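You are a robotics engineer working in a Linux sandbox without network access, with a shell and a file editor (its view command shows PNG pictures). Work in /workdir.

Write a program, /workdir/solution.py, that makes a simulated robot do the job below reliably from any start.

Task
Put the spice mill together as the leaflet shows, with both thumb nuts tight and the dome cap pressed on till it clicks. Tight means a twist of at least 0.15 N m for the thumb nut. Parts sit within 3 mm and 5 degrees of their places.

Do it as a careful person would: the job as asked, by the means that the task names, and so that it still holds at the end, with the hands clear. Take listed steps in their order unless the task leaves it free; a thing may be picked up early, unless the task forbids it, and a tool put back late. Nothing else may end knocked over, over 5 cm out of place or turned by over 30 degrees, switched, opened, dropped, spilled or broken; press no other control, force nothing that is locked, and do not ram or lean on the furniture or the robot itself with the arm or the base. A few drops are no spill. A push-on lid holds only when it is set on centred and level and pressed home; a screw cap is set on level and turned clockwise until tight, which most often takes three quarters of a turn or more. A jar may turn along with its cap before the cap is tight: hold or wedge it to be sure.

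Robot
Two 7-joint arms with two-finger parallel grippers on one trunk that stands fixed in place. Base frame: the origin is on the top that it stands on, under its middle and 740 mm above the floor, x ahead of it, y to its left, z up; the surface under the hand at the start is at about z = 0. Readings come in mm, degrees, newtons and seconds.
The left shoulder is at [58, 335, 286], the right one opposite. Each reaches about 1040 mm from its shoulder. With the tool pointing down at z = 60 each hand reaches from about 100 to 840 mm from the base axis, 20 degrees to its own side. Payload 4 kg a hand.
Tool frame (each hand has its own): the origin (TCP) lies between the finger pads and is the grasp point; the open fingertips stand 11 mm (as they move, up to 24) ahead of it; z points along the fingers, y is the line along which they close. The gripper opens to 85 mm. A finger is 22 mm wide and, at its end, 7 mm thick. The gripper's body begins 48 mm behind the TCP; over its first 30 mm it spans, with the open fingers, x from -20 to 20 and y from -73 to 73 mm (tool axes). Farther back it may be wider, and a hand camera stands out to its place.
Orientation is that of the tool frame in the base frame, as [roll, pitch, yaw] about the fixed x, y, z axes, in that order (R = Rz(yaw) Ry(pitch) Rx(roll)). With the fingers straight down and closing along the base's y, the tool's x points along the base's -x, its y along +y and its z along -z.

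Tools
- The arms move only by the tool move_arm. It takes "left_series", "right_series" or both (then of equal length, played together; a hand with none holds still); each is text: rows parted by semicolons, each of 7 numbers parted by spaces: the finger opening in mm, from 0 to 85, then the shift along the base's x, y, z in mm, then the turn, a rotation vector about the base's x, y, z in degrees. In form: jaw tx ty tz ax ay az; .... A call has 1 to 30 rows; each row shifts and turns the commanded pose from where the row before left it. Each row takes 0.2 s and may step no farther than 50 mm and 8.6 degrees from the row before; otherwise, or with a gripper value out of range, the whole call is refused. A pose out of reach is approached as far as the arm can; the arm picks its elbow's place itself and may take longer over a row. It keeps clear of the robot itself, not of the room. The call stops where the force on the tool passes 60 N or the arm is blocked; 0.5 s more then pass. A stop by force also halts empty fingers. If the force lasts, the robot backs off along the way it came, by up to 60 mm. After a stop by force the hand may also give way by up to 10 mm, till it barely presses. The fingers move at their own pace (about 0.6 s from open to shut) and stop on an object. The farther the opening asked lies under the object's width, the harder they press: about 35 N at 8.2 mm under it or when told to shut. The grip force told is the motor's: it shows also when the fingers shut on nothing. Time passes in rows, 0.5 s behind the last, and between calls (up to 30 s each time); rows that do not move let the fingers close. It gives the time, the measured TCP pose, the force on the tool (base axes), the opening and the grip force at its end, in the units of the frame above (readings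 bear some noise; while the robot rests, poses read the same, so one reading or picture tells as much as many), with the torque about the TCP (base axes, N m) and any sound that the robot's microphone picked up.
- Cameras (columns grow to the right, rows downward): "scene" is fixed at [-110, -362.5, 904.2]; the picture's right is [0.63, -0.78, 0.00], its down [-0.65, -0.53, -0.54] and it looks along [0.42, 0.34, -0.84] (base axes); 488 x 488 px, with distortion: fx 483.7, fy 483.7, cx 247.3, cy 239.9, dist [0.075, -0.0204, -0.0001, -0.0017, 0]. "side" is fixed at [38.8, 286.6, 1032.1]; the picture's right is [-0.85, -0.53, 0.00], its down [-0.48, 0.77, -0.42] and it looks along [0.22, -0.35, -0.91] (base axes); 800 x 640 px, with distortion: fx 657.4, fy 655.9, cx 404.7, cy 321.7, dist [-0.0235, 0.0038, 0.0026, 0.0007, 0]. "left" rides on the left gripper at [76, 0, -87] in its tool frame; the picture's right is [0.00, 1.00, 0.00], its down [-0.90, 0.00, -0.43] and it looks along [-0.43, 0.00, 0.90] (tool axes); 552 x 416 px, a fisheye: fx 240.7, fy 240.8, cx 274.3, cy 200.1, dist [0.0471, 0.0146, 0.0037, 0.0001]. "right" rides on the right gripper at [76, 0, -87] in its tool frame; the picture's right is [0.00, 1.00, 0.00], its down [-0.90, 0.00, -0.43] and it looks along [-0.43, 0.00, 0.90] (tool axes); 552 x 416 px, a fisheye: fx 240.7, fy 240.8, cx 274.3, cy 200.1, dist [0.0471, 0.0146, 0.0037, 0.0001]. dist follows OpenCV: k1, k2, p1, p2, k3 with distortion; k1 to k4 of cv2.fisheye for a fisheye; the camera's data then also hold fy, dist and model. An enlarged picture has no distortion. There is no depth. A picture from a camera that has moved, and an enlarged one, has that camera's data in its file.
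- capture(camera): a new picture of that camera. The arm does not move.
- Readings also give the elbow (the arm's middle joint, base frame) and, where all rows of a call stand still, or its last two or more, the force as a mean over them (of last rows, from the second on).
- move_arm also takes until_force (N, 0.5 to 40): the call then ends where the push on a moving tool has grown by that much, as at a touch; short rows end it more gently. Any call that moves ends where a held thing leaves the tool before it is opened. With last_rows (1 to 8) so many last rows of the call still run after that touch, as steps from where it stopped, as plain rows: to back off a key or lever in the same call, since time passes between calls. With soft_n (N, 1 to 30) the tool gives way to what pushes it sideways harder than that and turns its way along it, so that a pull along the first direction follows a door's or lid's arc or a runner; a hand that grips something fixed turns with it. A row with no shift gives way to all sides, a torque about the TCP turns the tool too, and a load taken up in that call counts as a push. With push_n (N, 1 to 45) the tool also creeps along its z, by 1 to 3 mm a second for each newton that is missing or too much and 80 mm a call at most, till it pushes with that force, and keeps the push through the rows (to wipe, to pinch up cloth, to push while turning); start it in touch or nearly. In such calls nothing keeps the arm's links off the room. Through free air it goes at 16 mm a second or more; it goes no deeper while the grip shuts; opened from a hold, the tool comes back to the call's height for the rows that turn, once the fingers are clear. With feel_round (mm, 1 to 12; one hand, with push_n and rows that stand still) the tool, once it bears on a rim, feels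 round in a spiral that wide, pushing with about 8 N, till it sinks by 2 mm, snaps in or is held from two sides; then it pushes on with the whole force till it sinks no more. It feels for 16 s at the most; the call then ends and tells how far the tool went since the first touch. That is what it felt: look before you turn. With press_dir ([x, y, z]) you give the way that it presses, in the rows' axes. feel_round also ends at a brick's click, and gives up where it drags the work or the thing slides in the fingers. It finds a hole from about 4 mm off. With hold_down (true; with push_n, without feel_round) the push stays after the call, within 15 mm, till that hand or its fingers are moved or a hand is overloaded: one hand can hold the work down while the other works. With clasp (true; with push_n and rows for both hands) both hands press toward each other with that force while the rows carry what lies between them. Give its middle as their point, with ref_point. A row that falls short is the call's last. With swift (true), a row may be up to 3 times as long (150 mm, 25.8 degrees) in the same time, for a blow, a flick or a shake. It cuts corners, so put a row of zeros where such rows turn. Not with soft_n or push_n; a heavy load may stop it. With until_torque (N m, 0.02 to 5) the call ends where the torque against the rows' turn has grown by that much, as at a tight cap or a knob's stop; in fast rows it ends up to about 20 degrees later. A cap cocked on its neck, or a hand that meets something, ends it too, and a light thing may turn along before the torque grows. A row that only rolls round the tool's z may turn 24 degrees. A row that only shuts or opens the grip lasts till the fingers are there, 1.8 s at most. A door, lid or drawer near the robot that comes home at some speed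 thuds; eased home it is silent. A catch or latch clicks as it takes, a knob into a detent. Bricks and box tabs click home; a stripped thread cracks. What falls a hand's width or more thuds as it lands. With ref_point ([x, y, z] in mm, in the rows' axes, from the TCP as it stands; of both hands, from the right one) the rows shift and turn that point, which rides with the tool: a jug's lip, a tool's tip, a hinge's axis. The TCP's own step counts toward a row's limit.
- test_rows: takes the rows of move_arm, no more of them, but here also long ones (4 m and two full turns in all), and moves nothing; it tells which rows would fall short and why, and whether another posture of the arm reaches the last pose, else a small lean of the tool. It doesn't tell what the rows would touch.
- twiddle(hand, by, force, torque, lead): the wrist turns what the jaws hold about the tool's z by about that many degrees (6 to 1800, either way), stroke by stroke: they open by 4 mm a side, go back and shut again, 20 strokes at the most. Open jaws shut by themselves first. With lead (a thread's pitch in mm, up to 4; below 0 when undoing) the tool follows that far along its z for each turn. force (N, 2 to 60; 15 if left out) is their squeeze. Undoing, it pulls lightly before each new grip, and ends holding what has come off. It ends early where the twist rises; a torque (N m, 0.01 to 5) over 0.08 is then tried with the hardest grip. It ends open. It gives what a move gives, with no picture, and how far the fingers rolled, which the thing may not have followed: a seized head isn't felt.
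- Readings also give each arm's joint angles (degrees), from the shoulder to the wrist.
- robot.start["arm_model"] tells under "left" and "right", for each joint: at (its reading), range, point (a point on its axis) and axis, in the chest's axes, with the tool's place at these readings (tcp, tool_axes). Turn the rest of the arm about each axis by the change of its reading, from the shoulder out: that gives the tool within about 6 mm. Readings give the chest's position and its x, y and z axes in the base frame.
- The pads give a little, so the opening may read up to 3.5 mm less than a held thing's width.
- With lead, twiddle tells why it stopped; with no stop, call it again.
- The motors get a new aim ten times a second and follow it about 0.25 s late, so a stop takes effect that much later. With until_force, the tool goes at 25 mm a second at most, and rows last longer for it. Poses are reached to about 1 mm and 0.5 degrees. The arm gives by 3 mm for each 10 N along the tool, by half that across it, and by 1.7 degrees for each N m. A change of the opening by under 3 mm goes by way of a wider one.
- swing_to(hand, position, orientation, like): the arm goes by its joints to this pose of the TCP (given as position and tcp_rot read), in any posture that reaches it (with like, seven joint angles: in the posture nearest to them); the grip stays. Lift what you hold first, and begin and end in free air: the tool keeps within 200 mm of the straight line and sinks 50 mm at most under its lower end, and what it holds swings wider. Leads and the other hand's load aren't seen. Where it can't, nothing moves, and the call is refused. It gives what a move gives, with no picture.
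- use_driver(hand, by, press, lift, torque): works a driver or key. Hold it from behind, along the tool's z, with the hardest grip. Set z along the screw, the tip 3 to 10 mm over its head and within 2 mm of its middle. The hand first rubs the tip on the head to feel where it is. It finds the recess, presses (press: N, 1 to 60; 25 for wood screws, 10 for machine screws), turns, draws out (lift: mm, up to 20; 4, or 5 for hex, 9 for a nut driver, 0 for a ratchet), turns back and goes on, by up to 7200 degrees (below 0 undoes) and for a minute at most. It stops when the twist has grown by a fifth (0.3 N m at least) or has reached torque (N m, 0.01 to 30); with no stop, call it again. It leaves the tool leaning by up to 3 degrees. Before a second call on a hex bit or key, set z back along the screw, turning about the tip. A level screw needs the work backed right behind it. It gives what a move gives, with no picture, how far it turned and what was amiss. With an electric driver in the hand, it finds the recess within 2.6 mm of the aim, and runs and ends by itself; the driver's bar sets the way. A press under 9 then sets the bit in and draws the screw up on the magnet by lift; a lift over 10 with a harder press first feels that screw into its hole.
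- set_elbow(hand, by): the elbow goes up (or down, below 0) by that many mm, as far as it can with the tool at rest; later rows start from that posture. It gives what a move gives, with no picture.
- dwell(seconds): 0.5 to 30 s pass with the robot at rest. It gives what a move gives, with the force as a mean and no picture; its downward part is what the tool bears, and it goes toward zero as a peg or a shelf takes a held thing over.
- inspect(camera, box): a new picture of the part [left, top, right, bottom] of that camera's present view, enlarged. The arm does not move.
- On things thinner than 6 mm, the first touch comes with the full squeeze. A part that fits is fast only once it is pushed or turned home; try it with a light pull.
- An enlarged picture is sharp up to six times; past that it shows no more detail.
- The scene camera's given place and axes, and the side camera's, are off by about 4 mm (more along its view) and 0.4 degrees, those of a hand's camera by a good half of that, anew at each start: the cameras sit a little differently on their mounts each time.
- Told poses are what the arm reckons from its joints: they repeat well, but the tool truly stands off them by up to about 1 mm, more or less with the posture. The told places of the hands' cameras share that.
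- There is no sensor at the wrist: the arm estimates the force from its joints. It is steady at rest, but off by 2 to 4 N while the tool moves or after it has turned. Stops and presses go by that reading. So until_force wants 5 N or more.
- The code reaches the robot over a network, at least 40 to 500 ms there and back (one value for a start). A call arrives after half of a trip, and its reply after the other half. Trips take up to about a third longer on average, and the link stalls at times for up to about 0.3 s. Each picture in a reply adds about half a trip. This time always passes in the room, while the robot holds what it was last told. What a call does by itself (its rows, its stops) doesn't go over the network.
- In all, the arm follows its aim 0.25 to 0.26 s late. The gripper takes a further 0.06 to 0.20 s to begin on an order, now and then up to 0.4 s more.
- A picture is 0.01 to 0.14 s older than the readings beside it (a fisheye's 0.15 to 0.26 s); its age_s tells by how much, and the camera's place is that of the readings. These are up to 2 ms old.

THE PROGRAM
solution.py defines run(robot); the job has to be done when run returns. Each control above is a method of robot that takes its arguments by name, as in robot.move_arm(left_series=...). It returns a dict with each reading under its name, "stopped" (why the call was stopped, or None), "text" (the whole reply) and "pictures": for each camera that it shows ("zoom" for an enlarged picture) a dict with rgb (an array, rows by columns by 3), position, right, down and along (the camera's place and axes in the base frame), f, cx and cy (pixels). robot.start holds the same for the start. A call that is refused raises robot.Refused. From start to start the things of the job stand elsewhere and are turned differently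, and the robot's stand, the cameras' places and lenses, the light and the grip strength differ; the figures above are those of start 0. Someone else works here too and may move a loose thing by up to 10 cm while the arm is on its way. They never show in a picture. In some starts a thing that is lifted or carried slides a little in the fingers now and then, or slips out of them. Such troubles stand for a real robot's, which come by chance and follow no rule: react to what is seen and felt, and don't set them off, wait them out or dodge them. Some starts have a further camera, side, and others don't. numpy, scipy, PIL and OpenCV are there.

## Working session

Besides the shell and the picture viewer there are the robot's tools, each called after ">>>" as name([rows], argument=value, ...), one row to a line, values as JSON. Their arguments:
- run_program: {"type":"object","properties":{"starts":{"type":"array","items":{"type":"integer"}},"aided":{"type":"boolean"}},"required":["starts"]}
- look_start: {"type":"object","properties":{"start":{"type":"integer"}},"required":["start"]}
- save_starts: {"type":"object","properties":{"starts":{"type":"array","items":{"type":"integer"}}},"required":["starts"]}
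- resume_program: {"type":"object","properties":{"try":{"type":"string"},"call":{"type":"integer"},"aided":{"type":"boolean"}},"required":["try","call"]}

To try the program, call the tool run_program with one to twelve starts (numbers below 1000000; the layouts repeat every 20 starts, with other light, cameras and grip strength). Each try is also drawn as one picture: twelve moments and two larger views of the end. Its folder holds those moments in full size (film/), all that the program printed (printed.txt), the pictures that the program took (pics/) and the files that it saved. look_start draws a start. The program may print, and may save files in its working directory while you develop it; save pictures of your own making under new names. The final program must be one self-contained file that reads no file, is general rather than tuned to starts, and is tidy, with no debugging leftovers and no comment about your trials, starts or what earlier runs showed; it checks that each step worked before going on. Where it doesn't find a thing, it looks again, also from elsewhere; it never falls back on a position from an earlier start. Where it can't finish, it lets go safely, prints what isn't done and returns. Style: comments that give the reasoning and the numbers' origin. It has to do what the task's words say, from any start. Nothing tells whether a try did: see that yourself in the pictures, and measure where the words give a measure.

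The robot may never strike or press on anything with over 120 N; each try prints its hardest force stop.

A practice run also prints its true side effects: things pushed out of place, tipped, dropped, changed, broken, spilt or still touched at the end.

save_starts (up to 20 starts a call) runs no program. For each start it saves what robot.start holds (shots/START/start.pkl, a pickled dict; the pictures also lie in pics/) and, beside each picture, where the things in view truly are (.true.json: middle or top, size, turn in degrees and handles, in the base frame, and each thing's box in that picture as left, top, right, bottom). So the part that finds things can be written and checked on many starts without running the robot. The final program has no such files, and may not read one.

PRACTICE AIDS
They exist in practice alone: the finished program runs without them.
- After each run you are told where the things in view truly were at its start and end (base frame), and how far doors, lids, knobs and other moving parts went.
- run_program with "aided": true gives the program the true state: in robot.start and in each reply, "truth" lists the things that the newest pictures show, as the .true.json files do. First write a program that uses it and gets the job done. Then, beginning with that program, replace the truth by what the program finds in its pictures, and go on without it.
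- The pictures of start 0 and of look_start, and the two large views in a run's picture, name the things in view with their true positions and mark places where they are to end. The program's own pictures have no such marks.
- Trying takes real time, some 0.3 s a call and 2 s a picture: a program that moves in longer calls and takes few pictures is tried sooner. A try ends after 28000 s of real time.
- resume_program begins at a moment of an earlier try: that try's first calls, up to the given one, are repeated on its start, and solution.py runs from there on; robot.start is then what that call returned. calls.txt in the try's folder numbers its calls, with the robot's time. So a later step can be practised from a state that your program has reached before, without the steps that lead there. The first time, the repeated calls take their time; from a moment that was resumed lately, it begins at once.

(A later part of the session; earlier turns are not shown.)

```bash
cd /workdir && cat src/60_*.py src/70_*.py
```

```text
# ----------------------------------------------------------------------------
# The table: what is known to be where, and how to get about between it.
# ----------------------------------------------------------------------------

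class Thing:
    """A part and its pose: in the base frame when loose, in the box's when fitted, in the tool's when held."""

    def __init__(self, name, T, width=None):
        self.name, self.shape, self.pose, self.width = name, SHAPES[name], T, width
        self.front_known = False

    @property
    def middle(self):
        return apply(self.pose, self.shape.centre)

    def covers(self, point):
        """Whether the point lies within the thing's outline, seen from above."""
        sides = ConvexHull(apply(self.pose, self.shape.hull)[:, :2]).equations
        return (sides @ (point[0], point[1], 1)).max() < 0


class Room:
    def __init__(self, robot):
        self.last_seen, self.failed_picks = {}, []
        self.arms = [Arm(robot, side, self.last_seen) for side in ("left", "right")]
        self.fixtures = [(TRUNK, np.eye(4))] + [(COLUMN, shift(*arm.shoulder[:2])) for arm in self.arms]
        self.table = np.array([(-200.0, -800.0), (900.0, 800.0)])  # two corners; walls stand behind it and to its left
        self.loose, self.fitted = [], []

    def known(self, name):
        return next((thing for thing in self.loose if thing.name == name), None)

    @property
    def box(self):
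        return self.known("box")

    def other(self, arm):
        return self.arms[arm is self.arms[0]]

    def bodies(self, without=()):
        bodies = self.fixtures + [(thing.shape, thing.pose) for thing in self.loose if thing not in without]
        return bodies + [(thing.shape, self.box.pose @ thing.pose) for thing in self.fitted
                         if self.box and thing not in without]

    def screens(self, arm, without=()):
        """All that may stand in the way of that arm's camera."""
        screens = self.bodies(without) + [(hand_shape(a.opening), a.tool) for a in self.arms]
        if arm.load and arm.load not in without:
            screens.append((arm.load.shape, arm.tool @ arm.load.pose))
        return screens

    def look(self, arm, points, without=()):
        return View(arm.zoom(points), arm.tool @ arm.mount, self.screens(arm, without), arm.table_tone)


class Space:
    """What one arm has to keep clear of, while the other one waits at home."""

    def __init__(self, room, arm, without=()):
        other = room.other(arm)
        self.arm, self.walls, self.other_links = arm, room.table[1], other.links(other.home_joints)
        self.cloud = np.vstack([apply(T, shape.cloud)
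                                for shape, T in room.bodies(without) + [(hand_shape(OPEN), other.home)]])

    def gap(self, shape, T):
        """The distance (up to 30 mm) from a body to the nearest thing other than the table."""
        near = self.cloud[((self.cloud - apply(T, shape.centre)) ** 2).sum(1) < (shape.radius + 30) ** 2]
        near = apply(inverse(T), near)
        near = near[((near > shape.low - 30) & (near < shape.high + 30)).all(1)]
        to_wall = (self.walls - apply(T, shape.hull)[:, :2].max(0)).min()
        return min(30, to_wall, shape.distance(near).min() if len(near) else 30)

    def is_free(self, tool, opening, load, margin):
        """Whether the hand and its load keep that margin to everything, the table included."""
        bodies = [(hand_shape(round(opening)), tool)] + ([(load.shape, tool @ load.pose)] if load else [])
        return all(min(apply(T, shape.hull)[:, 2].min(), self.gap(shape, T)) >= margin for shape, T in bodies)

    def walk(self, joints, poses):
        """The joints after going through the poses, or None if a joint, a wall or the other arm is in the way."""
        arm = self.arm
        for a, b in zip([arm.forward(joints)[0]] + poses, poses):
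            for T in poses_between(a, b, 45, 12):
                joints = arm.follow(joints, T)
                if joints is None or (joints < arm.limits[:, 0] + 2).any() or (joints > arm.limits[:, 1] - 2).any():
                    return None
                links = arm.links(joints)  # they are about 100 mm thick
                if (links[:, :2] > self.walls - 75).any() or cdist(links, self.other_links).min() < 115:
                    return None
        return joints

    def reaches(self, tool):
        """Whether the arm gets there from home, coming down from above."""
        arm = self.arm
        way = self.sweep(arm.home_joints, arm.home, tool, max(tool[2, 3] + 20, CRUISE), 60)
        return self.walk(arm.home_joints, way + [tool]) is not None

    def sweep(self, joints, start, end, level, step):
        """Tool poses that sweep round the arm's column, at that level if in reach, without winding up the wrist."""
        arm = self.arm

        def polar(T, near_roll):
            out, yaw = T[:3, 3] - arm.shoulder, yaw_of(T)
            lean = rotation_vector(T @ inverse(downward(0, 0, 0, yaw)))
            yaw = heading(arm.span(T)) + near_roll + wrap(yaw - heading(arm.span(T)) - near_roll)
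            return np.r_[norm(out[:2]), heading(out), yaw, lean]

        a, b = polar(start, -joints[6]), polar(end, 0)
        length = max(math.hypot(b[0] - a[0], math.radians(b[1] - a[1]) * max(a[0], b[0])), 2 * norm(b[2:] - a[2:]))
        poses = []
        for radius, azimuth, yaw, *lean in np.linspace(a, b, math.ceil(length / step) + 2):
            T = pose(arm.shoulder + radius * rotation(azimuth * Z) @ X) @ turn(*lean) @ downward(0, 0, 0, yaw)
            span = arm.span(T)
            low, high = T[2, 3] - span[2] + np.sqrt(np.maximum(np.square(SPANS) - span[:2] @ span[:2], 0))
            T[2, 3] = min(max(level, low) if norm(span[:2]) < SPANS[0] else level, high)
            poses.append(T)
        return poses

    def route(self, joints, start, end, opening, load=None):
        """The sweep from start to end, lifted over whatever stands between."""
        # A part is carried no higher than it must be; an empty hand stays above all that may have been moved.
        level, step, poses = max(min(start[2, 3], end[2, 3]), 0 if load else CRUISE), 16, []
        for T in self.sweep(joints, start, end, level, step):
            lifted = (shift(z=up) @ T for up in [*range(0, 420 - int(T[2, 3]), 10), *range(-10, -100, -10)])
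            poses.append(next((U for U in lifted if self.is_free(U, opening, load, 18)), T))
        heights, along = np.array([T[2, 3] for T in poses]), step * np.arange(len(poses))
        heights[[0, -1]] = np.maximum(heights[[0, -1]], (start[2, 3], end[2, 3]))
        ramped = (heights - np.maximum(np.abs(along[:, None] - along) - step, 0)).max(1)
        return [shift(z=z - T[2, 3]) @ T for z, T in zip(ramped, poses)] + [end]

    def vantage(self, tool, thing, opening, load):
        """A free pose, turned like `tool` if that can be, with the camera as straight over the thing as it can be.

        Seen from straight above and with the same turn of the hand, errors of height and of the mount drop out.
        """
        level = downward(0, 0, 0, yaw_of(tool))
        points = thinned(apply(thing.pose, thing.shape.cloud), 40)
        for axes, aside, back, up in itertools.product((level, tool), (0, 110, -110), (0, 35, 70), (200, 235, 270, 310)):
            eye = thing.middle + level[:3, :3] @ (back, aside, -up)
            T = pose(eye - axes[:3, :3] @ self.arm.mount[:3, 3], axes)
            sight = apply(inverse(T @ self.arm.mount), thing.middle)
            in_view = -0.7 < sight[1] / sight[2] < 0 < sight[2]  # between the picture's top and the fingertips
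            if load:
                to_load = inverse(T @ load.pose)
                in_view &= load.shape.hides(apply(to_load, points), apply(to_load, eye)).mean() < 0.3
            if in_view and self.arm.strain(T) < np.inf and self.is_free(T, opening, load, 20) and self.reaches(T):
                return T
        return tool @ shift(z=-110)


def go(room, arm, target, jaw=None):
    """Take a hand, with what it holds, to a pose in free air. The other arm is sent home first."""
    go_home(room, room.other(arm))
    space = Space(room, arm)
    poses = space.route(arm.joints, arm.aim, target, max(arm.opening, jaw or 0), arm.load)
    if space.walk(arm.joints, poses) is None:
        go_home(room, arm)
        poses = space.route(arm.joints, arm.aim, target, max(arm.opening, jaw or 0), arm.load)
        if space.walk(arm.joints, poses) is None:
            raise Setback(f"the {arm.side} arm has no way there")
    arm.move(*poses[:-2:2], poses[-2], jaw=jaw)
    arm.lower(target)


def go_home(room, arm):
    if norm(arm.aim - arm.home) > 0.01:
        space = Space(room, arm)
        poses = space.route(arm.joints, arm.aim, arm.home, arm.opening, arm.load)
        if space.walk(arm.joints, poses) is None:
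            arm.move(shift(z=max(0, arm.home[2, 3] - arm.aim[2, 3])) @ arm.aim)
        else:
            arm.move(*poses[:-1:2], arm.home)
        if np.abs(arm.joints - arm.home_joints).max() > 6:
            arm.swing_home()


def hover_over(room, spot, height, yaws=range(0, 360, 30)):
    """Bring a hand, and so its camera, over a spot: the one that holds something, else the one with the easier way."""
    options = []
    for arm, yaw, up in itertools.product([arm for arm in room.arms if arm.load] or room.arms, yaws, (0, 70)):
        T = downward(spot[0], spot[1], height + up, yaw)
        options.append((arm.strain(T) + norm(T - arm.aim) / 200 + up / 20, arm, T))
    spaces = {arm: Space(room, arm) for arm in room.arms}
    for cost, arm, T in sorted(options, key=first):
        opening = arm.opening if arm.load else OPEN
        if cost < np.inf and spaces[arm].is_free(T, opening, arm.load, 20) and spaces[arm].reaches(T):
            try:
                go(room, arm, T, jaw=None if arm.load else OPEN)
                return arm
            except Setback:
                break
    return None


# ----------------------------------------------------------------------------
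# Finding things: wide pictures tell where the table isn't bare, enlarged ones what lies there.
# ----------------------------------------------------------------------------

CELL = 2.5
FLOOR_PLAN = np.moveaxis(np.mgrid[-200:900:CELL, -800:800:CELL, 0:1][..., 0], 0, -1)
KIT = ["box", "holder", "drawer", "ring", "spindle", "hopper", "bridge", "nut", "nut", "collar", "crank", "cap"]
# Spots that bring all of the table steeply under a camera, the likeliest first.
LOOKOUTS = [(330, 0), (330, 280), (330, -280), (110, 150), (110, -150), (500, 400), (500, -400),
            (220, 450), (220, -480), (-40, 170), (-40, -170)]
# In enlarged pictures a part's own shape reaches a likelihood of 0.5 to 0.9, and a wrong one seldom 0.45.
LIKELY, SURE = 0.4, 0.58


def missing(room):
    names = list(KIT)
    for thing in room.loose + room.fitted + [arm.load for arm in room.arms if arm.load]:
        names.remove(thing.name)
    return names


def from_above(view, mask):
    """A mask of a picture, laid on the table's plane."""
    pixels = view.project(FLOOR_PLAN)
    in_lens = norm(pixels - view.size / 2, axis=-1) < 0.47 * view.size[0]
    return (sample(np.float32(mask), pixels) > 0.5) & view.shows(pixels) & in_lens


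def wide_view(room, arm):
    view = View(arm.robot.capture(camera=arm.side)["pictures"][arm.side], arm.tool @ arm.mount, room.screens(arm))
    if arm.table_tone is None:  # most of what lies under the hand is bare table
        under = (norm(FLOOR_PLAN[..., :2] - arm.tool[:2, 3], axis=-1) < 200) & from_above(view, ~view.covered())
        arm.table_tone = np.median(sample(view.tone, view.project(FLOOR_PLAN))[under], 0)
    view.table_tone = arm.table_tone
    return view


def find_furniture(room, views):
    """The table reaches as far as its wood shows; the leaflet's foot is a 420 mm wide notch in that wood."""
    wood = np.any([from_above(view, (view.likeness("table") > 0.5) & ~view.covered()) for view in views], axis=0)
    labels, _ = ndimage.label(ndimage.binary_opening(wood, iterations=4))
    cells = FLOOR_PLAN[labels == np.bincount(labels[labels > 0]).argmax()]
    room.table = np.array([cells[:, :2].min(0), cells[:, :2].max(0)])
    window = FLOOR_PLAN[:57, :193] - FLOOR_PLAN[20, 96]
    matches = []
    for yaw in np.arange(-7.5, 8, 0.75):
        x, y, _ = np.moveaxis(np.abs(apply(shift(x=-30) @ turn(z=-yaw), window)), -1, 0)
        foot = (x < 30) & (y < 210)
        rim = (apply(turn(z=-yaw), window)[..., 0] < 60) & (x < 50) & (y < 230) & ~foot
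        _, score, _, (column, row) = cv2.minMaxLoc(
            cv2.matchTemplate(np.float32(wood), np.float32(rim) - np.float32(foot), cv2.TM_CCORR))
        matches.append((score, pose(FLOOR_PLAN[row + 20, column + 96]) @ turn(z=yaw)))
    room.fixtures += [(shape, max(matches, key=first)[1] @ T) for shape, T in LEAFLET]


def identify(view, names, spot, reach, fallen):
    """The likeliest (likelihood, name, pose) for what lies at a spot. Likely sizes and upright poses go first."""
    names = sorted(set(names), key=lambda name: abs(math.log(SHAPES[name].radius / reach)))
    ways = [(name, (0, 0, 0)) for name in names] + [(name, lean) for name in names for lean in RESTS[name] if fallen]
    best = (0.0, None, None)
    for name, lean in ways:
        if best[0] < SURE or name == best[1] or (SHAPES[name].radius < 20 and SHAPES[best[1]].radius < 20):
            score, T = recognise(view, name, ways_to_lie(name, lean, spot), reach)
            best = max(best, (score, name, T), key=first)
    return best


def is_taken(room, point):
    return any(thing.covers(point) for thing in room.loose)


def scan(room, arm, fallen):
    """Enlarge the unexplained patches near the hand, and note down what is sure.

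    Gives the (promise, spot) of each patch that wants a better look, and guesses at what lies right under the hand.
    """
    view = wide_view(room, arm)
    # Shadows and glare differ from the table too, but they have no sharp edges.
    odd = (view.likeness("table") < 0.5) & ndimage.binary_dilation(norm(view.grain(1.0), axis=-1) > 0.45, iterations=3)
    distance = norm(FLOOR_PLAN[..., :2] - arm.tool[:2, 3], axis=-1)
    untried = ((FLOOR_PLAN[..., :2] > room.table[0] + 12) & (FLOOR_PLAN[..., :2] < room.table[1] - 12)).all(-1)
    untried &= distance < 1.1 * view.eye[2]
    doubts, guesses = [], []
    while missing(room):
        view.screens = room.screens(arm)
        labels, _ = ndimage.label(ndimage.binary_opening(from_above(view, odd & ~view.covered()) & untried))
        patches = [(distance[labels == k].mean(), labels == k)
                   for k, cells in enumerate(np.bincount(labels.ravel())) if k and cells * CELL ** 2 > 100]
        for away, patch in sorted(patches, key=first):
            spot = (FLOOR_PLAN[patch].min(0) + FLOOR_PLAN[patch].max(0)) / 2
            reach, score = np.ptp(FLOOR_PLAN[patch], axis=0).max() / 2 + 10, LIKELY - 0.03
            if reach < 190 and away < 0.65 * view.eye[2]:
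                close = room.look(arm, np.vstack([around(spot, reach + 25), spot + 115 * Z]))
                score, name, T = identify(close, missing(room), spot, reach, fallen or away < 60)
                if score > SURE:
                    thing = Thing(name, T)  # a small find inside a large one was a piece of it, such as its knob
                    room.loose = [other for other in room.loose if not thing.covers(other.middle)] + [thing]
                    break
                if score > LIKELY and away < 60:
                    guesses.append((score, Thing(name, T)))
            doubts.append((score, spot))
            untried &= ~patch
        else:
            break
    return doubts, guesses


def survey(room, name=None, near=None):
    """Look over the table, beginning `near`, till such a part is found (or every part, if none is named)."""
    lookouts = [np.r_[spot, 0.0] for spot in LOOKOUTS]
    if near is not None:
        lookouts = [near] + sorted(lookouts, key=lambda spot: norm(spot - near))
    # Each errand is (promise, spot, height of the hand); the first lookouts rank just under a likely find.
    errands = [(LIKELY - 0.012 * k, spot, 320) for k, spot in enumerate(lookouts)]
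    visited, guesses = [], []
    while errands and len(visited) < 25:
        errands.sort(key=first, reverse=True)
        promise, spot, height = errands.pop(0)
        if promise <= LIKELY:
            for _, thing in sorted(guesses, key=first, reverse=True):
                if thing.name in missing(room) and not is_taken(room, thing.middle):
                    room.loose.append(thing)
        if room.known(name) or not missing(room):
            return
        if height < 320:
            if is_taken(room, spot) or any(norm(spot - earlier) < 45 for earlier in visited):
                continue
            visited.append(spot)
        if arm := hover_over(room, spot, height):
            doubts, more = scan(room, arm, fallen=bool(name))
            errands, guesses = errands + [(promise, spot, 220) for promise, spot in doubts], guesses + more


def find_front(room):
    """From above the box looks the same both ways round. Its front is the side that isn't walnut in the middle."""
    box = room.box
    for out in sorted((box.pose[:3, 1], -box.pose[:3, 1]), key=lambda out: norm(box.middle + 170 * out - (300, 0, 0))):
        arm = hover_over(room, box.middle + 160 * out, 230, heading(out) + np.array([-90, -45, 45, 90]))
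        if arm:
            view = room.look(arm, around(box.middle, 85), [box])
            _, box.pose = recognise(view, "box", [box.pose, box.pose @ turn(z=180)], 8)
            facing = box.pose @ turn(z=180 * (box.pose[:3, 1] @ out > 0))
            middle, sides = (np.median(sample(view.tone, view.project(apply(facing, [[(x, -46, 33) for x in xs]]))), 1)
                             for xs in (range(-24, 25, 6), (-48, -42, -36, 36, 42, 48)))
            box.pose = facing @ turn(z=180 * (norm(middle - sides) < 0.25))
            box.front_known = True
            return
```

```bash
cd /workdir && cat src/80_*.py src/85_*.py
```

```text
# ----------------------------------------------------------------------------
# Planning: where to grip a part, and where the hand has room to put it.
# ----------------------------------------------------------------------------

SPARE = 10  # mm by which the fingers open wider than the part

# Where parts are held: a point between the pads, the line of closing, the width, and how far past the point the
# fingertips reach. A part's first hold keeps the fingertips just clear of the mill when the part is on its seat.
HOLDS = {
    "box": [((0, y, 55.5), Y, 28, 2) for y in (34, -34)],
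    "drawer": [((0, -29.5, 24), X, 58, 9), ((0, 13, 20), X, 54, 9), ((0, 50.5, 26), Y, 4, 6)],
    "ring": [((0, 0, 14), Y, 44, 5)],
    "spindle": [((0, 0, z), Y, 8, 12) for z in (78, 55, 42)],
    "hopper": [((0, 0, 39), Y, 58, 6)],
    "bridge": [((0, 0, 4.5), Y, 18, 3.3), ((0, 3, 4.5), Z, 9, 4), ((30, 0, 4.5), Y, 18, 3.3)],
    "nut": [((0, 0, 9), Y, 23, 5)],
    "collar": [((0, 0, 14), Y, 18, 8)],
    "crank": [((34, 0, 4.5), Y, 16, 3.3), ((63.5, 0, 29), X, 23, 5), ((63.5, 0, 29), Y, 23, 5)],
    "cap": [((0, 0, 6), Y, 18, 4.8)],
}
Grip = collections.namedtuple("Grip", "cost width tool for_fitting")
Plan = collections.namedtuple("Plan", "cost arm grip tool")


@functools.cache
def grips(name):
    """All grips of a part, with the tool's pose in the part's frame. Leaning and shallow ones serve fallen parts."""
    found = []
    for rank, (point, axis, width, depth) in enumerate(HOLDS[name]):
        sides = (1, -1) if name in PERIOD else (1,)
        for side, pitch, reach, aside in itertools.product(sides, range(-180, 180, 10), (depth, 1.5), (0, -5, 5)):
            y, z = side * axis, rotation(pitch * axis) @ (-Y if axis is Z else -Z)
            tool = pose(point, np.c_[np.cross(y, z), y, z]) @ shift(aside, 0, reach - fingertip(width))
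            if hand_shape(width + SPARE).distance(apply(inverse(tool), SHAPES[name].cloud)).min() > 1:
                cost = 2 * rank + 3 * (reach < depth) + 3 * bool(aside)
                # The spindle can't be stood up on the table, so it is fitted in whatever grip it was picked up.
                found.append(Grip(cost, width, tool, name == "spindle" or cost == pitch == 0))
    return found


def alike(name, T):
    """All poses in which a part at T looks the same. Those of a leaning round part include ones with y level."""
    if name not in PERIOD and not is_upright(T):
        T = T @ turn(z=heading(T[2]))
    flips = [np.eye(4)] + [turn_about(SHAPES[name].centre, (180, 0, 0))] * (name in ALIKE_UPSIDE_DOWN)
    return np.array([T @ turn(z=yaw) @ flip for yaw in range(0, 360, PERIOD.get(name, 15)) for flip in flips])


def easiest(space, tools, width, limit=np.inf):
    """Of an array of tool poses, the (cost, pose) with the easiest posture and the most room on the way down."""
    costs = space.arm.strain(tools) + np.where(lowest(hand_shape(width), tools) > 0.9, 0, np.inf)
    best = (np.inf, None)
    for k in np.argsort(costs):
        if costs[k] >= min(best[0], limit):
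            break
        gaps = np.array([space.gap(hand_shape(width + SPARE), shift(z=up) @ tools[k]) for up in (0, 10, 30, 60)])
        cost = costs[k] + ((np.maximum(10 - gaps[:2], 0) / 4) ** 2).sum()
        if gaps.min() > 0.5 and cost < min(best[0], limit) and space.reaches(tools[k]):
            best = (cost, tools[k])
    return best


def plan_pick(room, thing, sequel):
    """The best way to take a thing, or None; `sequel(space, grip)` is the cost of what is to be done with it."""
    poses, options = alike(thing.name, thing.pose), []
    for space in (Space(room, arm, [thing]) for arm in room.arms):
        for grip in grips(thing.name):
            tools = poses @ grip.tool
            tools = tools[(np.abs(tools[:, 2, 1]) < 0.3) & (lowest(hand_shape(grip.width), tools) > 0.9)]
            # What has failed on a thing that still lies there isn't tried again.
            for failed in room.failed_picks:
                tools = tools[(norm(tools[:, :3, 3] - failed[:3, 3], axis=1) > 8) | (tools[:, :3, 0] @ failed[:3, 0] < 0.9)]
            if len(tools):
                options.append((grip.cost + space.arm.strain(tools).min(), space, grip, tools))
    best = Plan(np.inf, None, None, None)
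    for least, space, grip, tools in sorted(options, key=first):
        if least < best.cost and least + (later := sequel(space, grip)) < best.cost:
            cost, tool = easiest(space, tools, grip.width, best.cost - grip.cost - later)
            best = min(best, Plan(grip.cost + later + cost, space.arm, grip, tool), key=first)
    return best if best.arm else None


def landing(name, grip_tool, width):
    """The (cost, tool pose) for leaving a held part at the origin, as near to upright as the grip allows.

    A part falls onto its base by itself from a lean of 20 degrees, the flat bridge from 45.
    """
    best = (np.inf, None)
    for lean in [(0, 0, 0)] * (name != "spindle") + RESTS[name]:
        for T in alike(name, resting(name, lean)):
            fingers = (T @ grip_tool)[:3, 2]
            tilt = angle_between(fingers, -Z)
            left = np.clip(tilt - 35, 0, 45 if name == "bridge" else 20)
            if tilt - left < 56:
                T = turn(*(left * unit(np.cross(fingers, -Z)))) @ T
                T = shift(z=-lowest(SHAPES[name], T)) @ T
                drop = max(0, 1.1 - lowest(hand_shape(width), T @ grip_tool))
                cost = norm(lean) / 1.5 + ((tilt - left) / 15) ** 2 + left / 5 + drop ** 2 / 4
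                best = min(best, (cost, shift(z=drop) @ T @ grip_tool), key=first)
    return best


def free_spots(space, near, radius):
    """Spots in easy reach of both arms for a part of that radius, the roomiest and nearest first."""
    spots = np.mgrid[200:470:30, -270:280:30, 0:1].reshape(3, -1).T
    spare = cdist(spots[:, :2], space.cloud[space.cloud[:, 2] < 160, :2]).min(1) - radius
    order = np.argsort(norm(spots[:, :2] - near[:2], axis=1) / 10 - np.minimum(spare, 75))
    return spots[order[spare[order] > 8]]


# The room in front of the box that the drawer and the hand pass through.
DRAWER_WAY = Shape([Block(47, (-160, -56), (7, 55)), Block(68, (-160, -40), (55, 200))], spacing=8)
# The drawer before it goes in: 4 mm short of the opening, and midway in its 2.3 mm of headroom.
DRAWER_READY = shift(0, -103, 13)


def drawer_can_enter(spaces, box_pose, margin):
    tools = box_pose @ DRAWER_READY @ np.array([grip.tool for grip in grips("drawer") if grip.for_fitting])
    return (spaces[0].gap(DRAWER_WAY, box_pose) > margin
            and any(easiest(space, tools, HOLDS["drawer"][0][2])[0] < np.inf for space in spaces))


def box_moves(room):
    """Poses to which the box can be slid so that the drawer can enter, the smallest move first."""
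    box = room.box
    around_box = Space(room, room.arms[0], [box])
    spaces = [Space(room, arm, [box, room.known("drawer")]) for arm in room.arms]
    moves = itertools.product(range(-150, 151, 15), range(-150, 151, 15), range(-96, 97, 8))
    for x, y, yaw in sorted(moves, key=lambda move: (math.hypot(*move[:2]) / 45) ** 4 + (move[2] / 26) ** 4):
        T = shift(x, y) @ box.pose @ turn(z=yaw)
        if (spaces[0].gap(DRAWER_WAY, T) > 6 and around_box.gap(box.shape, T) > 12
                and all(around_box.gap(box.shape, step) > 3 for step in poses_between(box.pose, T, 10, 8))
                and drawer_can_enter(spaces, T, 6)):
            yield T


# ----------------------------------------------------------------------------
# Taking parts and putting them down.
# ----------------------------------------------------------------------------

STILL_THERE = 0.3  # the least likelihood, or share of its outline, for a thing that is where it was


def forget(room, thing):
    room.loose.remove(thing)
    room.last_seen[thing.name] = thing.middle
    raise Setback(f"the {thing.name} isn't where it was")


def look_down_at(room, arm, thing, tool):
    """Correct a thing's pose by a picture from straight above, taken with the hand turned like `tool`."""
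    opening = arm.opening if arm.load else OPEN
    go(room, arm, Space(room, arm).vantage(tool, thing, opening, arm.load), None if arm.load else OPEN)
    view = room.look(arm, around(thing.middle, thing.shape.radius + 14), [thing])
    score, T = recognise(view, thing.name, [turn_about(thing.middle, (0, 0, yaw)) @ thing.pose for yaw in (0, -5, 5)], 12)
    if score < STILL_THERE:
        forget(room, thing)
    thing.pose = T
    return view


def look_again_at(room, arm, thing, earlier=None):
    """Correct a thing's pose by a picture from where the hand is. With an earlier view, its height comes out too."""
    view = room.look(arm, apply(thing.pose, thing.shape.hull + 6 * unit(thing.shape.hull - thing.shape.centre)), [thing])
    spread = play(thing.name, thing.pose)
    T, found = fit([(view, thing.shape)], thing.pose, pose(thing.middle), spread, 4)
    if found < STILL_THERE:
        forget(room, thing)
    if earlier and norm(T - thing.pose) < 3:
        spread[2] = 2
        T, _ = fit([(view, thing.shape), (earlier, thing.shape)], T, pose(thing.middle), spread, 1.5)
    thing.pose = T
    return view


def look_in_hand(room, arm):
    """Correct the pose of the held part: it may have slid down between the pads, or turned between them."""
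    load, pads = arm.load, arm.tool @ shift(z=fingertip(arm.load.width) - 6)
    T = arm.tool @ load.pose
    view = room.look(arm, apply(T, load.shape.hull + 8 * unit(load.shape.hull - load.shape.centre)), [load])
    fits = []
    for down, pitch in itertools.product((0, 4, 8), (0, -9, 9)):
        start = shift(z=-down) @ pads @ turn(y=pitch) @ inverse(pads) @ T
        seen, found = fit([(view, load.shape)], start, pads, [1.2, 0.3, 3, 0.3, 5, 0.3], 3)
        fits.append((found - 0.08 * bool(down or pitch), seen))
        if found > (0.6 if load.name == "drawer" else 0.8):  # the drawer's rounded edges show less well
            break
    found, seen = max(fits, key=first)
    if found < STILL_THERE:
        raise Setback(f"the {load.name} doesn't sit in the fingers as it should")
    load.pose = inverse(arm.tool) @ seen


def grasp(room, thing, plan):
    """Look at a thing from above and from close by, then come down on it and shut the fingers."""
    arm, grip, relative = plan.arm, plan.grip, inverse(thing.pose) @ plan.tool
    view = look_down_at(room, arm, thing, plan.tool)
    top = apply(thing.pose, thing.shape.hull)[:, 2].max()
    go(room, arm, shift(z=top + 14 - lowest(hand_shape(grip.width), plan.tool)) @ thing.pose @ relative, grip.width + SPARE)
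    look_again_at(room, arm, thing, view)
    tool = thing.pose @ relative
    room.failed_picks.append(tool)
    arm.move(shift(z=arm.aim[2, 3] - tool[2, 3]) @ tool)
    if arm.move(tool, speed=20, rest=1, until_force=1.5 * TOUCH) and arm.tool[2, 3] > tool[2, 3] + 2:
        raise Setback(f"the fingers met something beside the {thing.name}")
    arm.move(jaw=0, rest=1)
    if not grip.width - 4 < arm.width < grip.width + 2:
        raise Setback(f"the fingers didn't shut on the {thing.name}")
    room.failed_picks.clear()
    return tool


def pick(room, thing, plan):
    arm, tool = plan.arm, grasp(room, thing, plan)
    room.loose.remove(thing)
    # The pads centre the part and square it up; along them, it stays where the hand's reading puts it.
    off = apply(inverse(arm.tool), tool[:3, 3]) * (1, 0, 1)
    arm.load = Thing(thing.name, pose(off) @ inverse(plan.grip.tool), plan.grip.width)
    arm.move(shift(z=35) @ arm.aim, speed=50)
    return arm


def let_go(arm, rise):
    arm.load = None
    arm.move(jaw=min(arm.opening + SPARE, OPEN), rest=1)
    arm.move(shift(z=rise) @ arm.aim, speed=60, rest=1)


def set_down(room, arm):
    """Leave the held part on a free spot. It is looked for afresh, since it may tip or roll."""
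    load, space = arm.load, Space(room, arm)
    _, tool = landing(load.name, inverse(load.pose), load.width)
    if tool is None:
        tool = pose(axes=arm.aim)
        tool[2, 3] = max(-lowest(load.shape, tool @ load.pose), 2 - lowest(hand_shape(load.width), tool))
    turned = np.array([turn(z=yaw) @ tool for yaw in range(0, 360, 15)])
    for spot in free_spots(space, arm.tool[:3, 3], load.shape.radius):
        _, tool = easiest(space, pose(spot) @ turned, load.width)
        if tool is not None:
            go(room, arm, shift(z=12) @ tool)
            arm.move(shift(z=0.5) @ tool, speed=10, rest=1, until_force=TOUCH)
            room.last_seen[load.name] = spot
            let_go(arm, 80)
            return
    raise Setback(f"there is no free spot for the {load.name}")


def find(room, name):
    if not room.known(name):
        survey(room, name, room.last_seen.get(name))
        if not room.known(name):
            raise Setback(f"the {name} is nowhere to be seen")
    if room.box and not room.box.front_known:
        find_front(room)
    return room.known(name)


def take(room, name, seats):
    """Pick a part up so that it can go to one of the seats (poses in the box's frame).

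    A part that has fallen over, or lies where the hand can only lean in, is first stood up on a free spot.
    """
    def fitting(space, grip):
        return easiest(space, room.box.pose @ seats @ grip.tool, grip.width)[0] if grip.for_fitting else np.inf

    for _ in range(5):
        thing = find(room, name)
        find(room, "box")
        if plan := plan_pick(room, thing, fitting):
            return pick(room, thing, plan)
        if not (plan := plan_pick(room, thing, lambda space, grip: landing(name, grip.tool, grip.width)[0])):
            break
        set_down(room, pick(room, thing, plan))
    room.failed_picks.clear()
    raise Setback(f"the {name} can't be gripped where it lies")
```

```bash
cd /workdir && cat src/90_*.py; cat dev/harness.py dev/spy.py dev/ed.py lg.sh lv.sh
```

```text
# ----------------------------------------------------------------------------
# The job, in the leaflet's order.
# ----------------------------------------------------------------------------

# For each part that goes on from above: its height in the box's frame when seated, the height at which it is
# clear of the mill, and the heights at which it has to be well centred because it enters a close fit.
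FITS = {
    "ring": (52, 66, [61]),
    "spindle": (47, 79, [54]),
    "hopper": (59.7, 162, [74]),
    "bridge": (105, 162, [148, 139, 126]),
    "nut": (120, 132, [126]),
    "collar": (114, 162, [148, 139]),
    "crank": (137, 162, [148]),
    "cap": (148, 163, [157]),
}
DRAWER_SEAT = shift(0, -20.5, 12)
NUT_TIGHT_Z = 114
NUT_PITCH = 0.8
NUT_TORQUE = 0.25  # N m; a good margin over the 0.15 that is asked for
# The fits have 0.4 to 0.6 mm of play, and friction leaves the arm as far off its aim. A part that catches is
# therefore tried again, at points 0.5 mm apart on a sunflower spiral.
TRIES = [0.3 * math.sqrt(max(k - 1, 0)) * rotation(137.5 * k * Z) @ X for k in range(36)]


def seat_of(name, x=0.0):
    return shift(x, 0, FITS[name][0])


def check_seated(room, arm, name, seat):
    """Note a part down as fitted if a picture shows it on its seat, else as loose where it is seen."""
    shape, T = SHAPES[name], room.box.pose @ seat
    view = room.look(arm, around(apply(T, shape.centre), shape.radius + 10))
    seen, found = fit([(view, shape)], T, pose(apply(T, shape.centre), room.box.pose), [1, 1, 4, 3, 3, 3], 4)
    move, spin = step_between(T, seen)
    room.fitted.append(Thing(name, seat))
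    return found, move, spin


def square_yaw(room, views):
    """How the spindle's square is turned in the box's frame, within 45 degrees of zero."""
    fits = []
    for yaw in range(-45, 45, 15):
        T = room.box.pose @ seat_of("spindle") @ turn(z=yaw)
        T, found = fit([(view, SQUARE) for view in views], T, T, [1, 1, 1, 0, 0, 10], 1.2)
        fits.append((found, wrap(heading((inverse(room.box.pose) @ T)[:3, 0]), 90)))
    return max(fits)[1]


def look_at_square(room, arm):
    top = apply(room.box.pose @ seat_of("spindle"), SQUARE.centre)
    return room.look(arm, around(top, 14), [thing for thing in room.fitted if thing.name == "spindle"])


def feel_onto(room, arm, seat):
    """Lower the held part till it bears on its seat. Where it catches higher up, lift it and try a little aside."""
    name = arm.load.name
    seated, _, mouths = FITS[name]

    def tool_at(height, aside):
        return room.box.pose @ pose(aside + (height - seated) * Z) @ seat @ inverse(arm.load.pose)

    def height():
        return (inverse(room.box.pose) @ arm.tool @ arm.load.pose)[2, 3]

    caught, k = np.inf, 0
    while k < len(TRIES):
        arm.move(tool_at(height(), TRIES[k]))
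        arm.move(tool_at(seated - 3, TRIES[k]), speed=6, rest=1, until_force=TOUCH)
        if height() < seated + 2.2:
            return
        k, caught = 1 if height() < caught - 4 else k + 1, min(caught, height())
        arm.move(shift(z=3.5) @ arm.aim, speed=20)
        if k % 4 == 1:
            look_in_hand(room, arm)
        if k % 12 == 1:
            look_again_at(room, arm, room.box)
    raise Setback(f"the {name} doesn't go onto its seat")


def put_on(room, name, x=0.0):
    """Fit a part from above."""
    seated, clear, _ = FITS[name]
    seat = seat_of(name, x)
    arm = take(room, name, alike(name, seat))
    _, tool = easiest(Space(room, arm), room.box.pose @ alike(name, seat) @ inverse(arm.load.pose), arm.load.width)
    if tool is None:
        raise Setback(f"there is no room to fit the {name}")
    goal = inverse(room.box.pose) @ tool @ arm.load.pose
    view = look_down_at(room, arm, room.box, tool)
    if name == "crank":
        go(room, arm, shift(z=clear + 10 - seated) @ room.box.pose @ shift(y=30) @ goal @ inverse(arm.load.pose))
        goal = goal @ turn(z=square_yaw(room, [look_at_square(room, arm)]))
    look_in_hand(room, arm)
    go(room, arm, shift(z=clear - seated) @ room.box.pose @ goal @ inverse(arm.load.pose))
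    look_again_at(room, arm, room.box, view)
    look_in_hand(room, arm)
    feel_onto(room, arm, goal)
    if name == "crank":  # the leaflet shows it in line with the bridge; the spindle turns along
        start, axis = shift(z=1.5) @ arm.aim, apply(room.box.pose, np.zeros(3))
        arm.move(*[turn_about(axis, (0, 0, yaw)) @ start for yaw in np.linspace(0, -heading(goal[:3, 0]), 20)], rest=2)
    let_go(arm, max(clear - seated, 25))
    look_again_at(room, arm, room.box)
    check_seated(room, arm, name, seat)


def clear_front(room):
    """Slide the box a little if the drawer has no room to go in."""
    box, drawer = find(room, "box"), find(room, "drawer")
    if drawer_can_enter([Space(room, arm, [box, drawer]) for arm in room.arms], box.pose, 1):
        return
    for T in itertools.islice(box_moves(room), 8):
        def sliding(space, grip):
            return easiest(space, T[None] @ grip.tool, grip.width)[0] if tilt_of(grip.tool) > 179 else np.inf

        if plan := plan_pick(room, box, sliding):
            arm = plan.arm
            grasp(room, box, plan)
            arm.move(shift(z=arm.aim[2, 3] + 0.5 - (T @ plan.grip.tool)[2, 3]) @ T @ plan.grip.tool, speed=30, rest=2)
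            box.pose = T
            let_go(arm, 90)
            look_down_at(room, arm, box, arm.aim)
            return
    raise Setback("there is no room in front of the box")


def put_drawer_in(room):
    """Slide the drawer in till the fingers, which hold its front, are about to meet the box."""
    clear_front(room)
    arm = take(room, "drawer", DRAWER_READY[None])
    inside = shift(y=69) @ DRAWER_READY
    view = look_down_at(room, arm, room.box, room.box.pose @ DRAWER_READY @ inverse(arm.load.pose))
    look_in_hand(room, arm)
    go(room, arm, room.box.pose @ shift(0, -8, 10) @ DRAWER_READY @ inverse(arm.load.pose))
    look_again_at(room, arm, room.box, view)
    look_in_hand(room, arm)
    arm.move(room.box.pose @ DRAWER_READY @ inverse(arm.load.pose), speed=30)
    before = room.box.pose
    for T in (shift(y=12) @ DRAWER_READY, inside):
        # The light box gives way before a touch can be felt, so it is watched instead.
        stopped = arm.move(before @ T @ inverse(arm.load.pose), speed=15, rest=1, until_force=2 * TOUCH)
        look_again_at(room, arm, room.box)
        if stopped or norm(room.box.pose - before) > 3:
            raise Setback("the drawer caught on the box")
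    let_go(arm, 60)
    room.fitted.append(Thing("drawer", shift(z=-1) @ inside))


def hand_for(room, tools, width):
    """The arm that takes one of the tool poses (in the box's frame) most easily, and that pose."""
    box = find(room, "box")
    cost, tool, arm = min(((*easiest(Space(room, arm), box.pose @ tools, width), arm) for arm in room.arms), key=first)
    if tool is None:
        raise Setback("neither hand has room at the mill")
    return arm, inverse(box.pose) @ tool


def push_drawer_home(room):
    drawer = room.fitted[0]
    # The side of the shut fingers, 11 mm from the TCP, meets the knob, which ends 52.5 mm before the drawer's origin.
    tools = np.array([DRAWER_SEAT @ downward(0, -88.5, 36, yaw) for yaw in (-90, 90)])
    arm, tool = hand_for(room, tools, 0)
    view = look_down_at(room, arm, room.box, room.box.pose @ tool)
    go(room, arm, room.box.pose @ tool, jaw=0)
    look_again_at(room, arm, room.box, view)
    arm.move(room.box.pose @ shift(y=29) @ tool, speed=10, rest=1, until_force=2 * TOUCH)
    arm.move(room.box.pose @ tool, room.box.pose @ shift(z=70) @ tool, speed=60, rest=1)
    look_again_at(room, arm, room.box)
    room.fitted.remove(drawer)
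    check_seated(room, arm, "drawer", DRAWER_SEAT)


def tighten(room, x):
    nut = next(thing for thing in room.fitted if thing.name == "nut" and thing.pose[0, 3] == x)
    width = HOLDS["nut"][0][2]
    # With the fingertips at 120 mm the pads cover the knurl all the way down, and the knuckles clear the spindle.
    arm, tool = hand_for(room, np.array([downward(x, 0, 120 + fingertip(width), yaw) for yaw in range(0, 360, 30)]), width)
    view = look_down_at(room, arm, room.box, room.box.pose @ tool)
    for _ in range(5):  # a call makes about two and a half of the seven turns
        go(room, arm, room.box.pose @ shift(z=25) @ tool, jaw=width + SPARE)
        look_again_at(room, arm, room.box, view)
        view = None
        if arm.move(room.box.pose @ shift(z=25) @ tool, room.box.pose @ tool, speed=20, rest=1, until_force=1.5 * TOUCH):
            raise Setback("the fingers met something beside the nut")
        arm.read(arm.robot.twiddle(hand=arm.side, by=1800, torque=NUT_TORQUE, lead=NUT_PITCH))
        text = arm.reply["text"]
        arm.aim = arm.tool.copy()
        arm.move(shift(z=25) @ arm.aim, jaw=width + SPARE, speed=60, rest=1)
        if "rose to the torque" in text:
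            look_again_at(room, arm, room.box)
            room.fitted.remove(nut)
            check_seated(room, arm, "nut", shift(x, 0, NUT_TIGHT_Z))
            return
    raise Setback("the nut doesn't come tight")


def press_cap(room):
    top = seat_of("cap")[2, 3] + SHAPES["cap"].high[2]
    arm, tool = hand_for(room, np.array([downward(0, 0, top + fingertip(0) + 12, yaw) for yaw in range(0, 360, 30)]), 0)
    go(room, arm, room.box.pose @ tool, jaw=0)
    look_again_at(room, arm, room.box)
    arm.move(room.box.pose @ shift(z=-10) @ tool, speed=10, rest=1, until_force=TOUCH)
    arm.move(rest=10, push_n=25)
    clicked = "snap" in arm.reply["text"]
    arm.move(shift(z=40) @ arm.aim, speed=60)
    if not clicked:
        raise Setback("the cap didn't click")


STEPS = [
    ("put the drawer in", put_drawer_in),
    ("push the drawer home", push_drawer_home),
    ("fit the grinding ring", put_on, "ring"),
    ("fit the spindle", put_on, "spindle"),
    ("fit the hopper", put_on, "hopper"),
    ("fit the bridge", put_on, "bridge"),
    ("put the first thumb nut on", put_on, "nut", -POST_X),
    ("tighten the first thumb nut", tighten, -POST_X),
    ("put the second thumb nut on", put_on, "nut", POST_X),
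    ("tighten the second thumb nut", tighten, POST_X),
    ("fit the collar", put_on, "collar"),
    ("fit the crank", put_on, "crank"),
    ("put the dome cap on", put_on, "cap"),
    ("press the dome cap home", press_cap),
]


def get_ready(room):
    for arm in room.arms:
        arm.move(shift(z=380 - arm.aim[2, 3]) @ arm.aim, pose(arm.home[:3, 3] + 50 * Z, arm.aim))
    views = []
    for arm in room.arms:
        arm.swing_home()
        arm.calibrate()
    for arm, pitch in itertools.product(room.arms, (12, -20)):
        arm.move(arm.home @ turn(y=pitch), rest=2)
        views.append(wide_view(room, arm))
    find_furniture(room, views)
    for arm in room.arms:  # from now on each waits high up and swung outward, as far as the wall allows
        arm.set_home(330, min(120 * np.sign(arm.shoulder[1]), room.table[1, 1] - 115 - arm.shoulder[1]), 410)
    survey(room)


def recover(room):
    """After a setback: hands up and empty."""
    for arm in room.arms:
        if arm.tool[2, 3] < 220:
            if not arm.load:
                arm.move(jaw=min(arm.opening + 4, OPEN))
            arm.move(shift(z=220 - arm.aim[2, 3]) @ arm.aim, speed=50)
        if arm.load:
            find(room, "box")
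            set_down(room, arm)


def run(robot):
    room = Room(robot)
    get_ready(room)
    for k, (words, step, *arguments) in enumerate(STEPS):
        for attempt in range(3):
            try:
                if attempt:
                    recover(room)
                step(room, *arguments)
                break
            except Setback as setback:
                print(f"Trying to {words}: {setback}.")
        else:
            print("Not done:", ", ".join(words for words, *_ in STEPS[k:]))
            break
    for arm in room.arms:
        go_home(room, arm)
from spy import *
import traceback,sys
def wrap(G):
    real=G['run'];S={};REC=[]
    norm=np.linalg.norm
    def shape_name(sh):
        for n,s in G['SHAPES'].items():
            if s is sh: return n
        for n in('SQUARE','TRUNK','COLUMN'):
            if G.get(n) is sh: return n
        for k,(s,_) in enumerate(G['LEAFLET']):
            if s is sh: return ('LEAFLET',k)
        if len(sh.solids)>10: return ('hand',int(round(2*(sh.solids[5].mid[1]-sh.solids[5].half[1]))))
    def true_of(name,p):
        tr=[x for x in (S['robot'].truth or []) if NAMES.get(x['name'])==name]
        if not tr: return ''
        t=min(tr,key=lambda x:norm(x['centre']-p));return f"err{np.round(p-t['centre'],1)} yaw{t['yaw']:.0f} tilt{t['tilt']}"
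    V=G['View'];init=V.__init__
    def vinit(s,picture,*a,**k):
        init(s,picture,*a,**k);s.n=S['robot'].n;s.k=len(S['robot'].pics)-1
    V.__init__=vinit
    def vrec(v): return dict(n=v.n,k=v.k,lens={a:b for a,b in v.lens.items() if a!='rgb'},camera=v.camera,tone=v.table_tone,screens=[(shape_name(s),T) for s,T in v.screens])
    def patch(name,after=None,before=None):
        if name not in G: return
        f=G[name]
        def g(*a,**k):
            if before: before(*a,**k)
            t=time.process_time();r=f(*a,**k)
            if after: after(r,time.process_time()-t,sys._getframe(1).f_code.co_name,*a,**k)
            return r
        G[name]=g
    def a_fit(r,dt,who,sights,T,frame,spread,reach):
        if who in('recognise','calibrate'): return
        sh=sights[0][1];n=shape_name(sh);D=G['inverse'](frame)@r[0]@G['inverse'](T)@frame
        log('  FIT',who,n,len(sights),'%.2f'%r[1],D[:3,3],np.round(G['rotation_vector'](D),1),true_of(n,G['apply'](r[0],sh.centre)))
        REC.append(dict(f='fit',who=who,name=n,views=[vrec(v) for v,_ in sights],T=T,frame=frame,spread=list(spread),reach=reach,r=r,truth=S['robot'].truth))
    def a_rec(r,dt,who,view,name,poses,reach,*a,**k):
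        if who=='identify': return
        log('  REC',who,name,'%.2f'%r[0],(r[1]-poses[0])[:3,3],true_of(name,G['apply'](r[1],G['SHAPES'][name].centre)))
        REC.append(dict(f='rec',who=who,name=name,views=[vrec(view)],poses=poses,reach=reach,r=(r[1],r[0]),truth=S['robot'].truth))
    def a_id(r,dt,who,view,names,spot,reach,*a):
        log('  ID',spot[:2],reach,*a,round(r[0],2),r[1],r[1] and round(G['tilt_of'](r[2])),'%.1fs'%dt,r[1] and true_of(r[1],G['apply'](r[2],G['SHAPES'][r[1]].centre)))
        REC.append(dict(f='id',who=who,name=r[1],names=names,views=[vrec(view)],spot=spot,reach=reach,r=(r[2],r[0]),truth=S['robot'].truth))
    patch('fit',a_fit);patch('recognise',a_rec);patch('identify',a_id)
    patch('plan_pick',lambda r,dt,who,room,th,*a:log('  PLAN',th.name,th.middle,r and (r.arm.side,round(r.cost,1),'tilt',round(180-G['tilt_of'](r.tool)),'grip',r.grip.cost),'%.1fs'%dt))
    patch('square_yaw',lambda r,*a:log('  SQUARE',r))
    for n in('set_down','recover','survey','feel_onto','clear_front'):
        patch(n,before=lambda *a,n=n,**k:log('>',n,*[x for x in a if isinstance(x,(str,float))]))
    for k,(w,f,*args) in enumerate(G['STEPS']):
        def g(*a,f=f,w=w):
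            log('STEP',w,'call',S['robot'].n,'cpu %.0f'%time.process_time());return f(*a)
        G['STEPS'][k]=(w,g,*args)
    def pr(*a): log('PRINT',*a);print(*a)
    G['print']=pr
    def run(robot):
        S['robot']=Spy(robot)
        try: real(S['robot'])
        except Exception: log('CRASH',traceback.format_exc())
        log('END cpu %.0f'%time.process_time())
        pickle.dump(REC,open('R.pkl','wb'))
    return run
import pickle,time,re
import numpy as np
def log(*a):
    with open('log.txt','a') as f: print(*a,file=f)
NAMES={'wooden mill box':'box','little mill drawer':'drawer','grinding ring':'ring','grinding spindle':'spindle','brass hopper':'hopper','bearing bridge':'bridge','steel collar':'collar','mill crank':'crank','thumb nut':'nut','dome cap':'cap','spindle holder':'holder'}
np.set_printoptions(precision=2,suppress=True,linewidth=200)
class Spy:
    """logs every call of the robot"""
    def __init__(s,robot): s._r=robot;s.start=robot.start;s.Refused=robot.Refused;s.n=0;s.last=robot.start;s.truth=robot.start.get('truth');s.pics={}
    def save(s): pickle.dump(dict(start=s.start,pics=s.pics),open('D.pkl','wb'))
    def __getattr__(s,name):
        def call(**k):
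            s.n+=1
            try: r=getattr(s._r,name)(**k)
            except s.Refused as e: log(s.n,name,'REFUSED',e);raise
            s.truth=r.get('truth',s.truth)
            if name in('inspect','capture'): log(s.n,name,k);s.pics[s.n]=None;return r
            s.last=r
            if name=='dwell': return r
            if name=='test_rows': log(s.n,name,r['text']);return r
            sides=[k['hand']] if 'hand' in k else [h for h in('left','right') if h+'_series' in k] or ['left','right']
            o={a:b for a,b in k.items() if not a.endswith('series') and a not in('hand','like','position','orientation')}
            ex=[l for l in r['text'].split('\n') if not l.startswith(('t:','left_','right_','chest','left joints allow','right joints allow','stops so far','hardest press of'))]
            for h in sides:
                f=lambda v:','.join(f'{x:g}' for x in v)
                log(s.n,name[:2],h[0],' '.join(f'{a}={b}' for a,b in o.items()),'t%.0f'%r['t'],f(r[h+'_position']),f(r[h+'_tcp_rot']),'F'+f(r[h+'_wrist_force']),'Mz%g'%r[h+'_moment'][2],'w%g/%.0f'%(r[h+'_grip_width'],r[h+'_grip_force']),' / '.join(ex).replace('the force on the tool changed by as much as was asked','FORCE').replace("the commanded pose now lies on the row's",'..'),'| q',f([round(x) for x in r[h+'_joint angles']]))
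            return r
        return call
import glob
def sub(f,a,b):
    f=glob.glob(f'/workdir/src/{f}*.py')[0] if isinstance(f,int) else f
    s=open(f).read();assert s.count(a)==1,(f,a,s.count(a));open(f,'w').write(s.replace(a,b))
def between(f,a,b,new):
    f=glob.glob(f'/workdir/src/{f}*.py')[0] if isinstance(f,int) else f
    s=open(f).read();assert s.count(a)==1,(f,a,s.count(a));i=s.index(a);j=s.index(b,i+1) if b else len(s);open(f,'w').write(s[:i]+new+s[j:])
#!/bin/sh
# lg.sh run pattern
for d in /workdir/runs/$1*; do echo "== $(basename $d)"; grep -E "$2" $d/log.txt | cut -c1-${3:-170}; done
#!/bin/sh
# lv.sh run from-pattern : vision/step lines
for d in /workdir/runs/$1*; do echo "== $(basename $d)"; sed -n "/${2:-.}/,/${3:-^END}/p" $d/log.txt | grep '^[^0-9]' | sed 's/np.float64//; s/look_//; s/  */ /g; s/-0\. /0 /g; s/0\. /0 /g' | cut -c1-200; done
```

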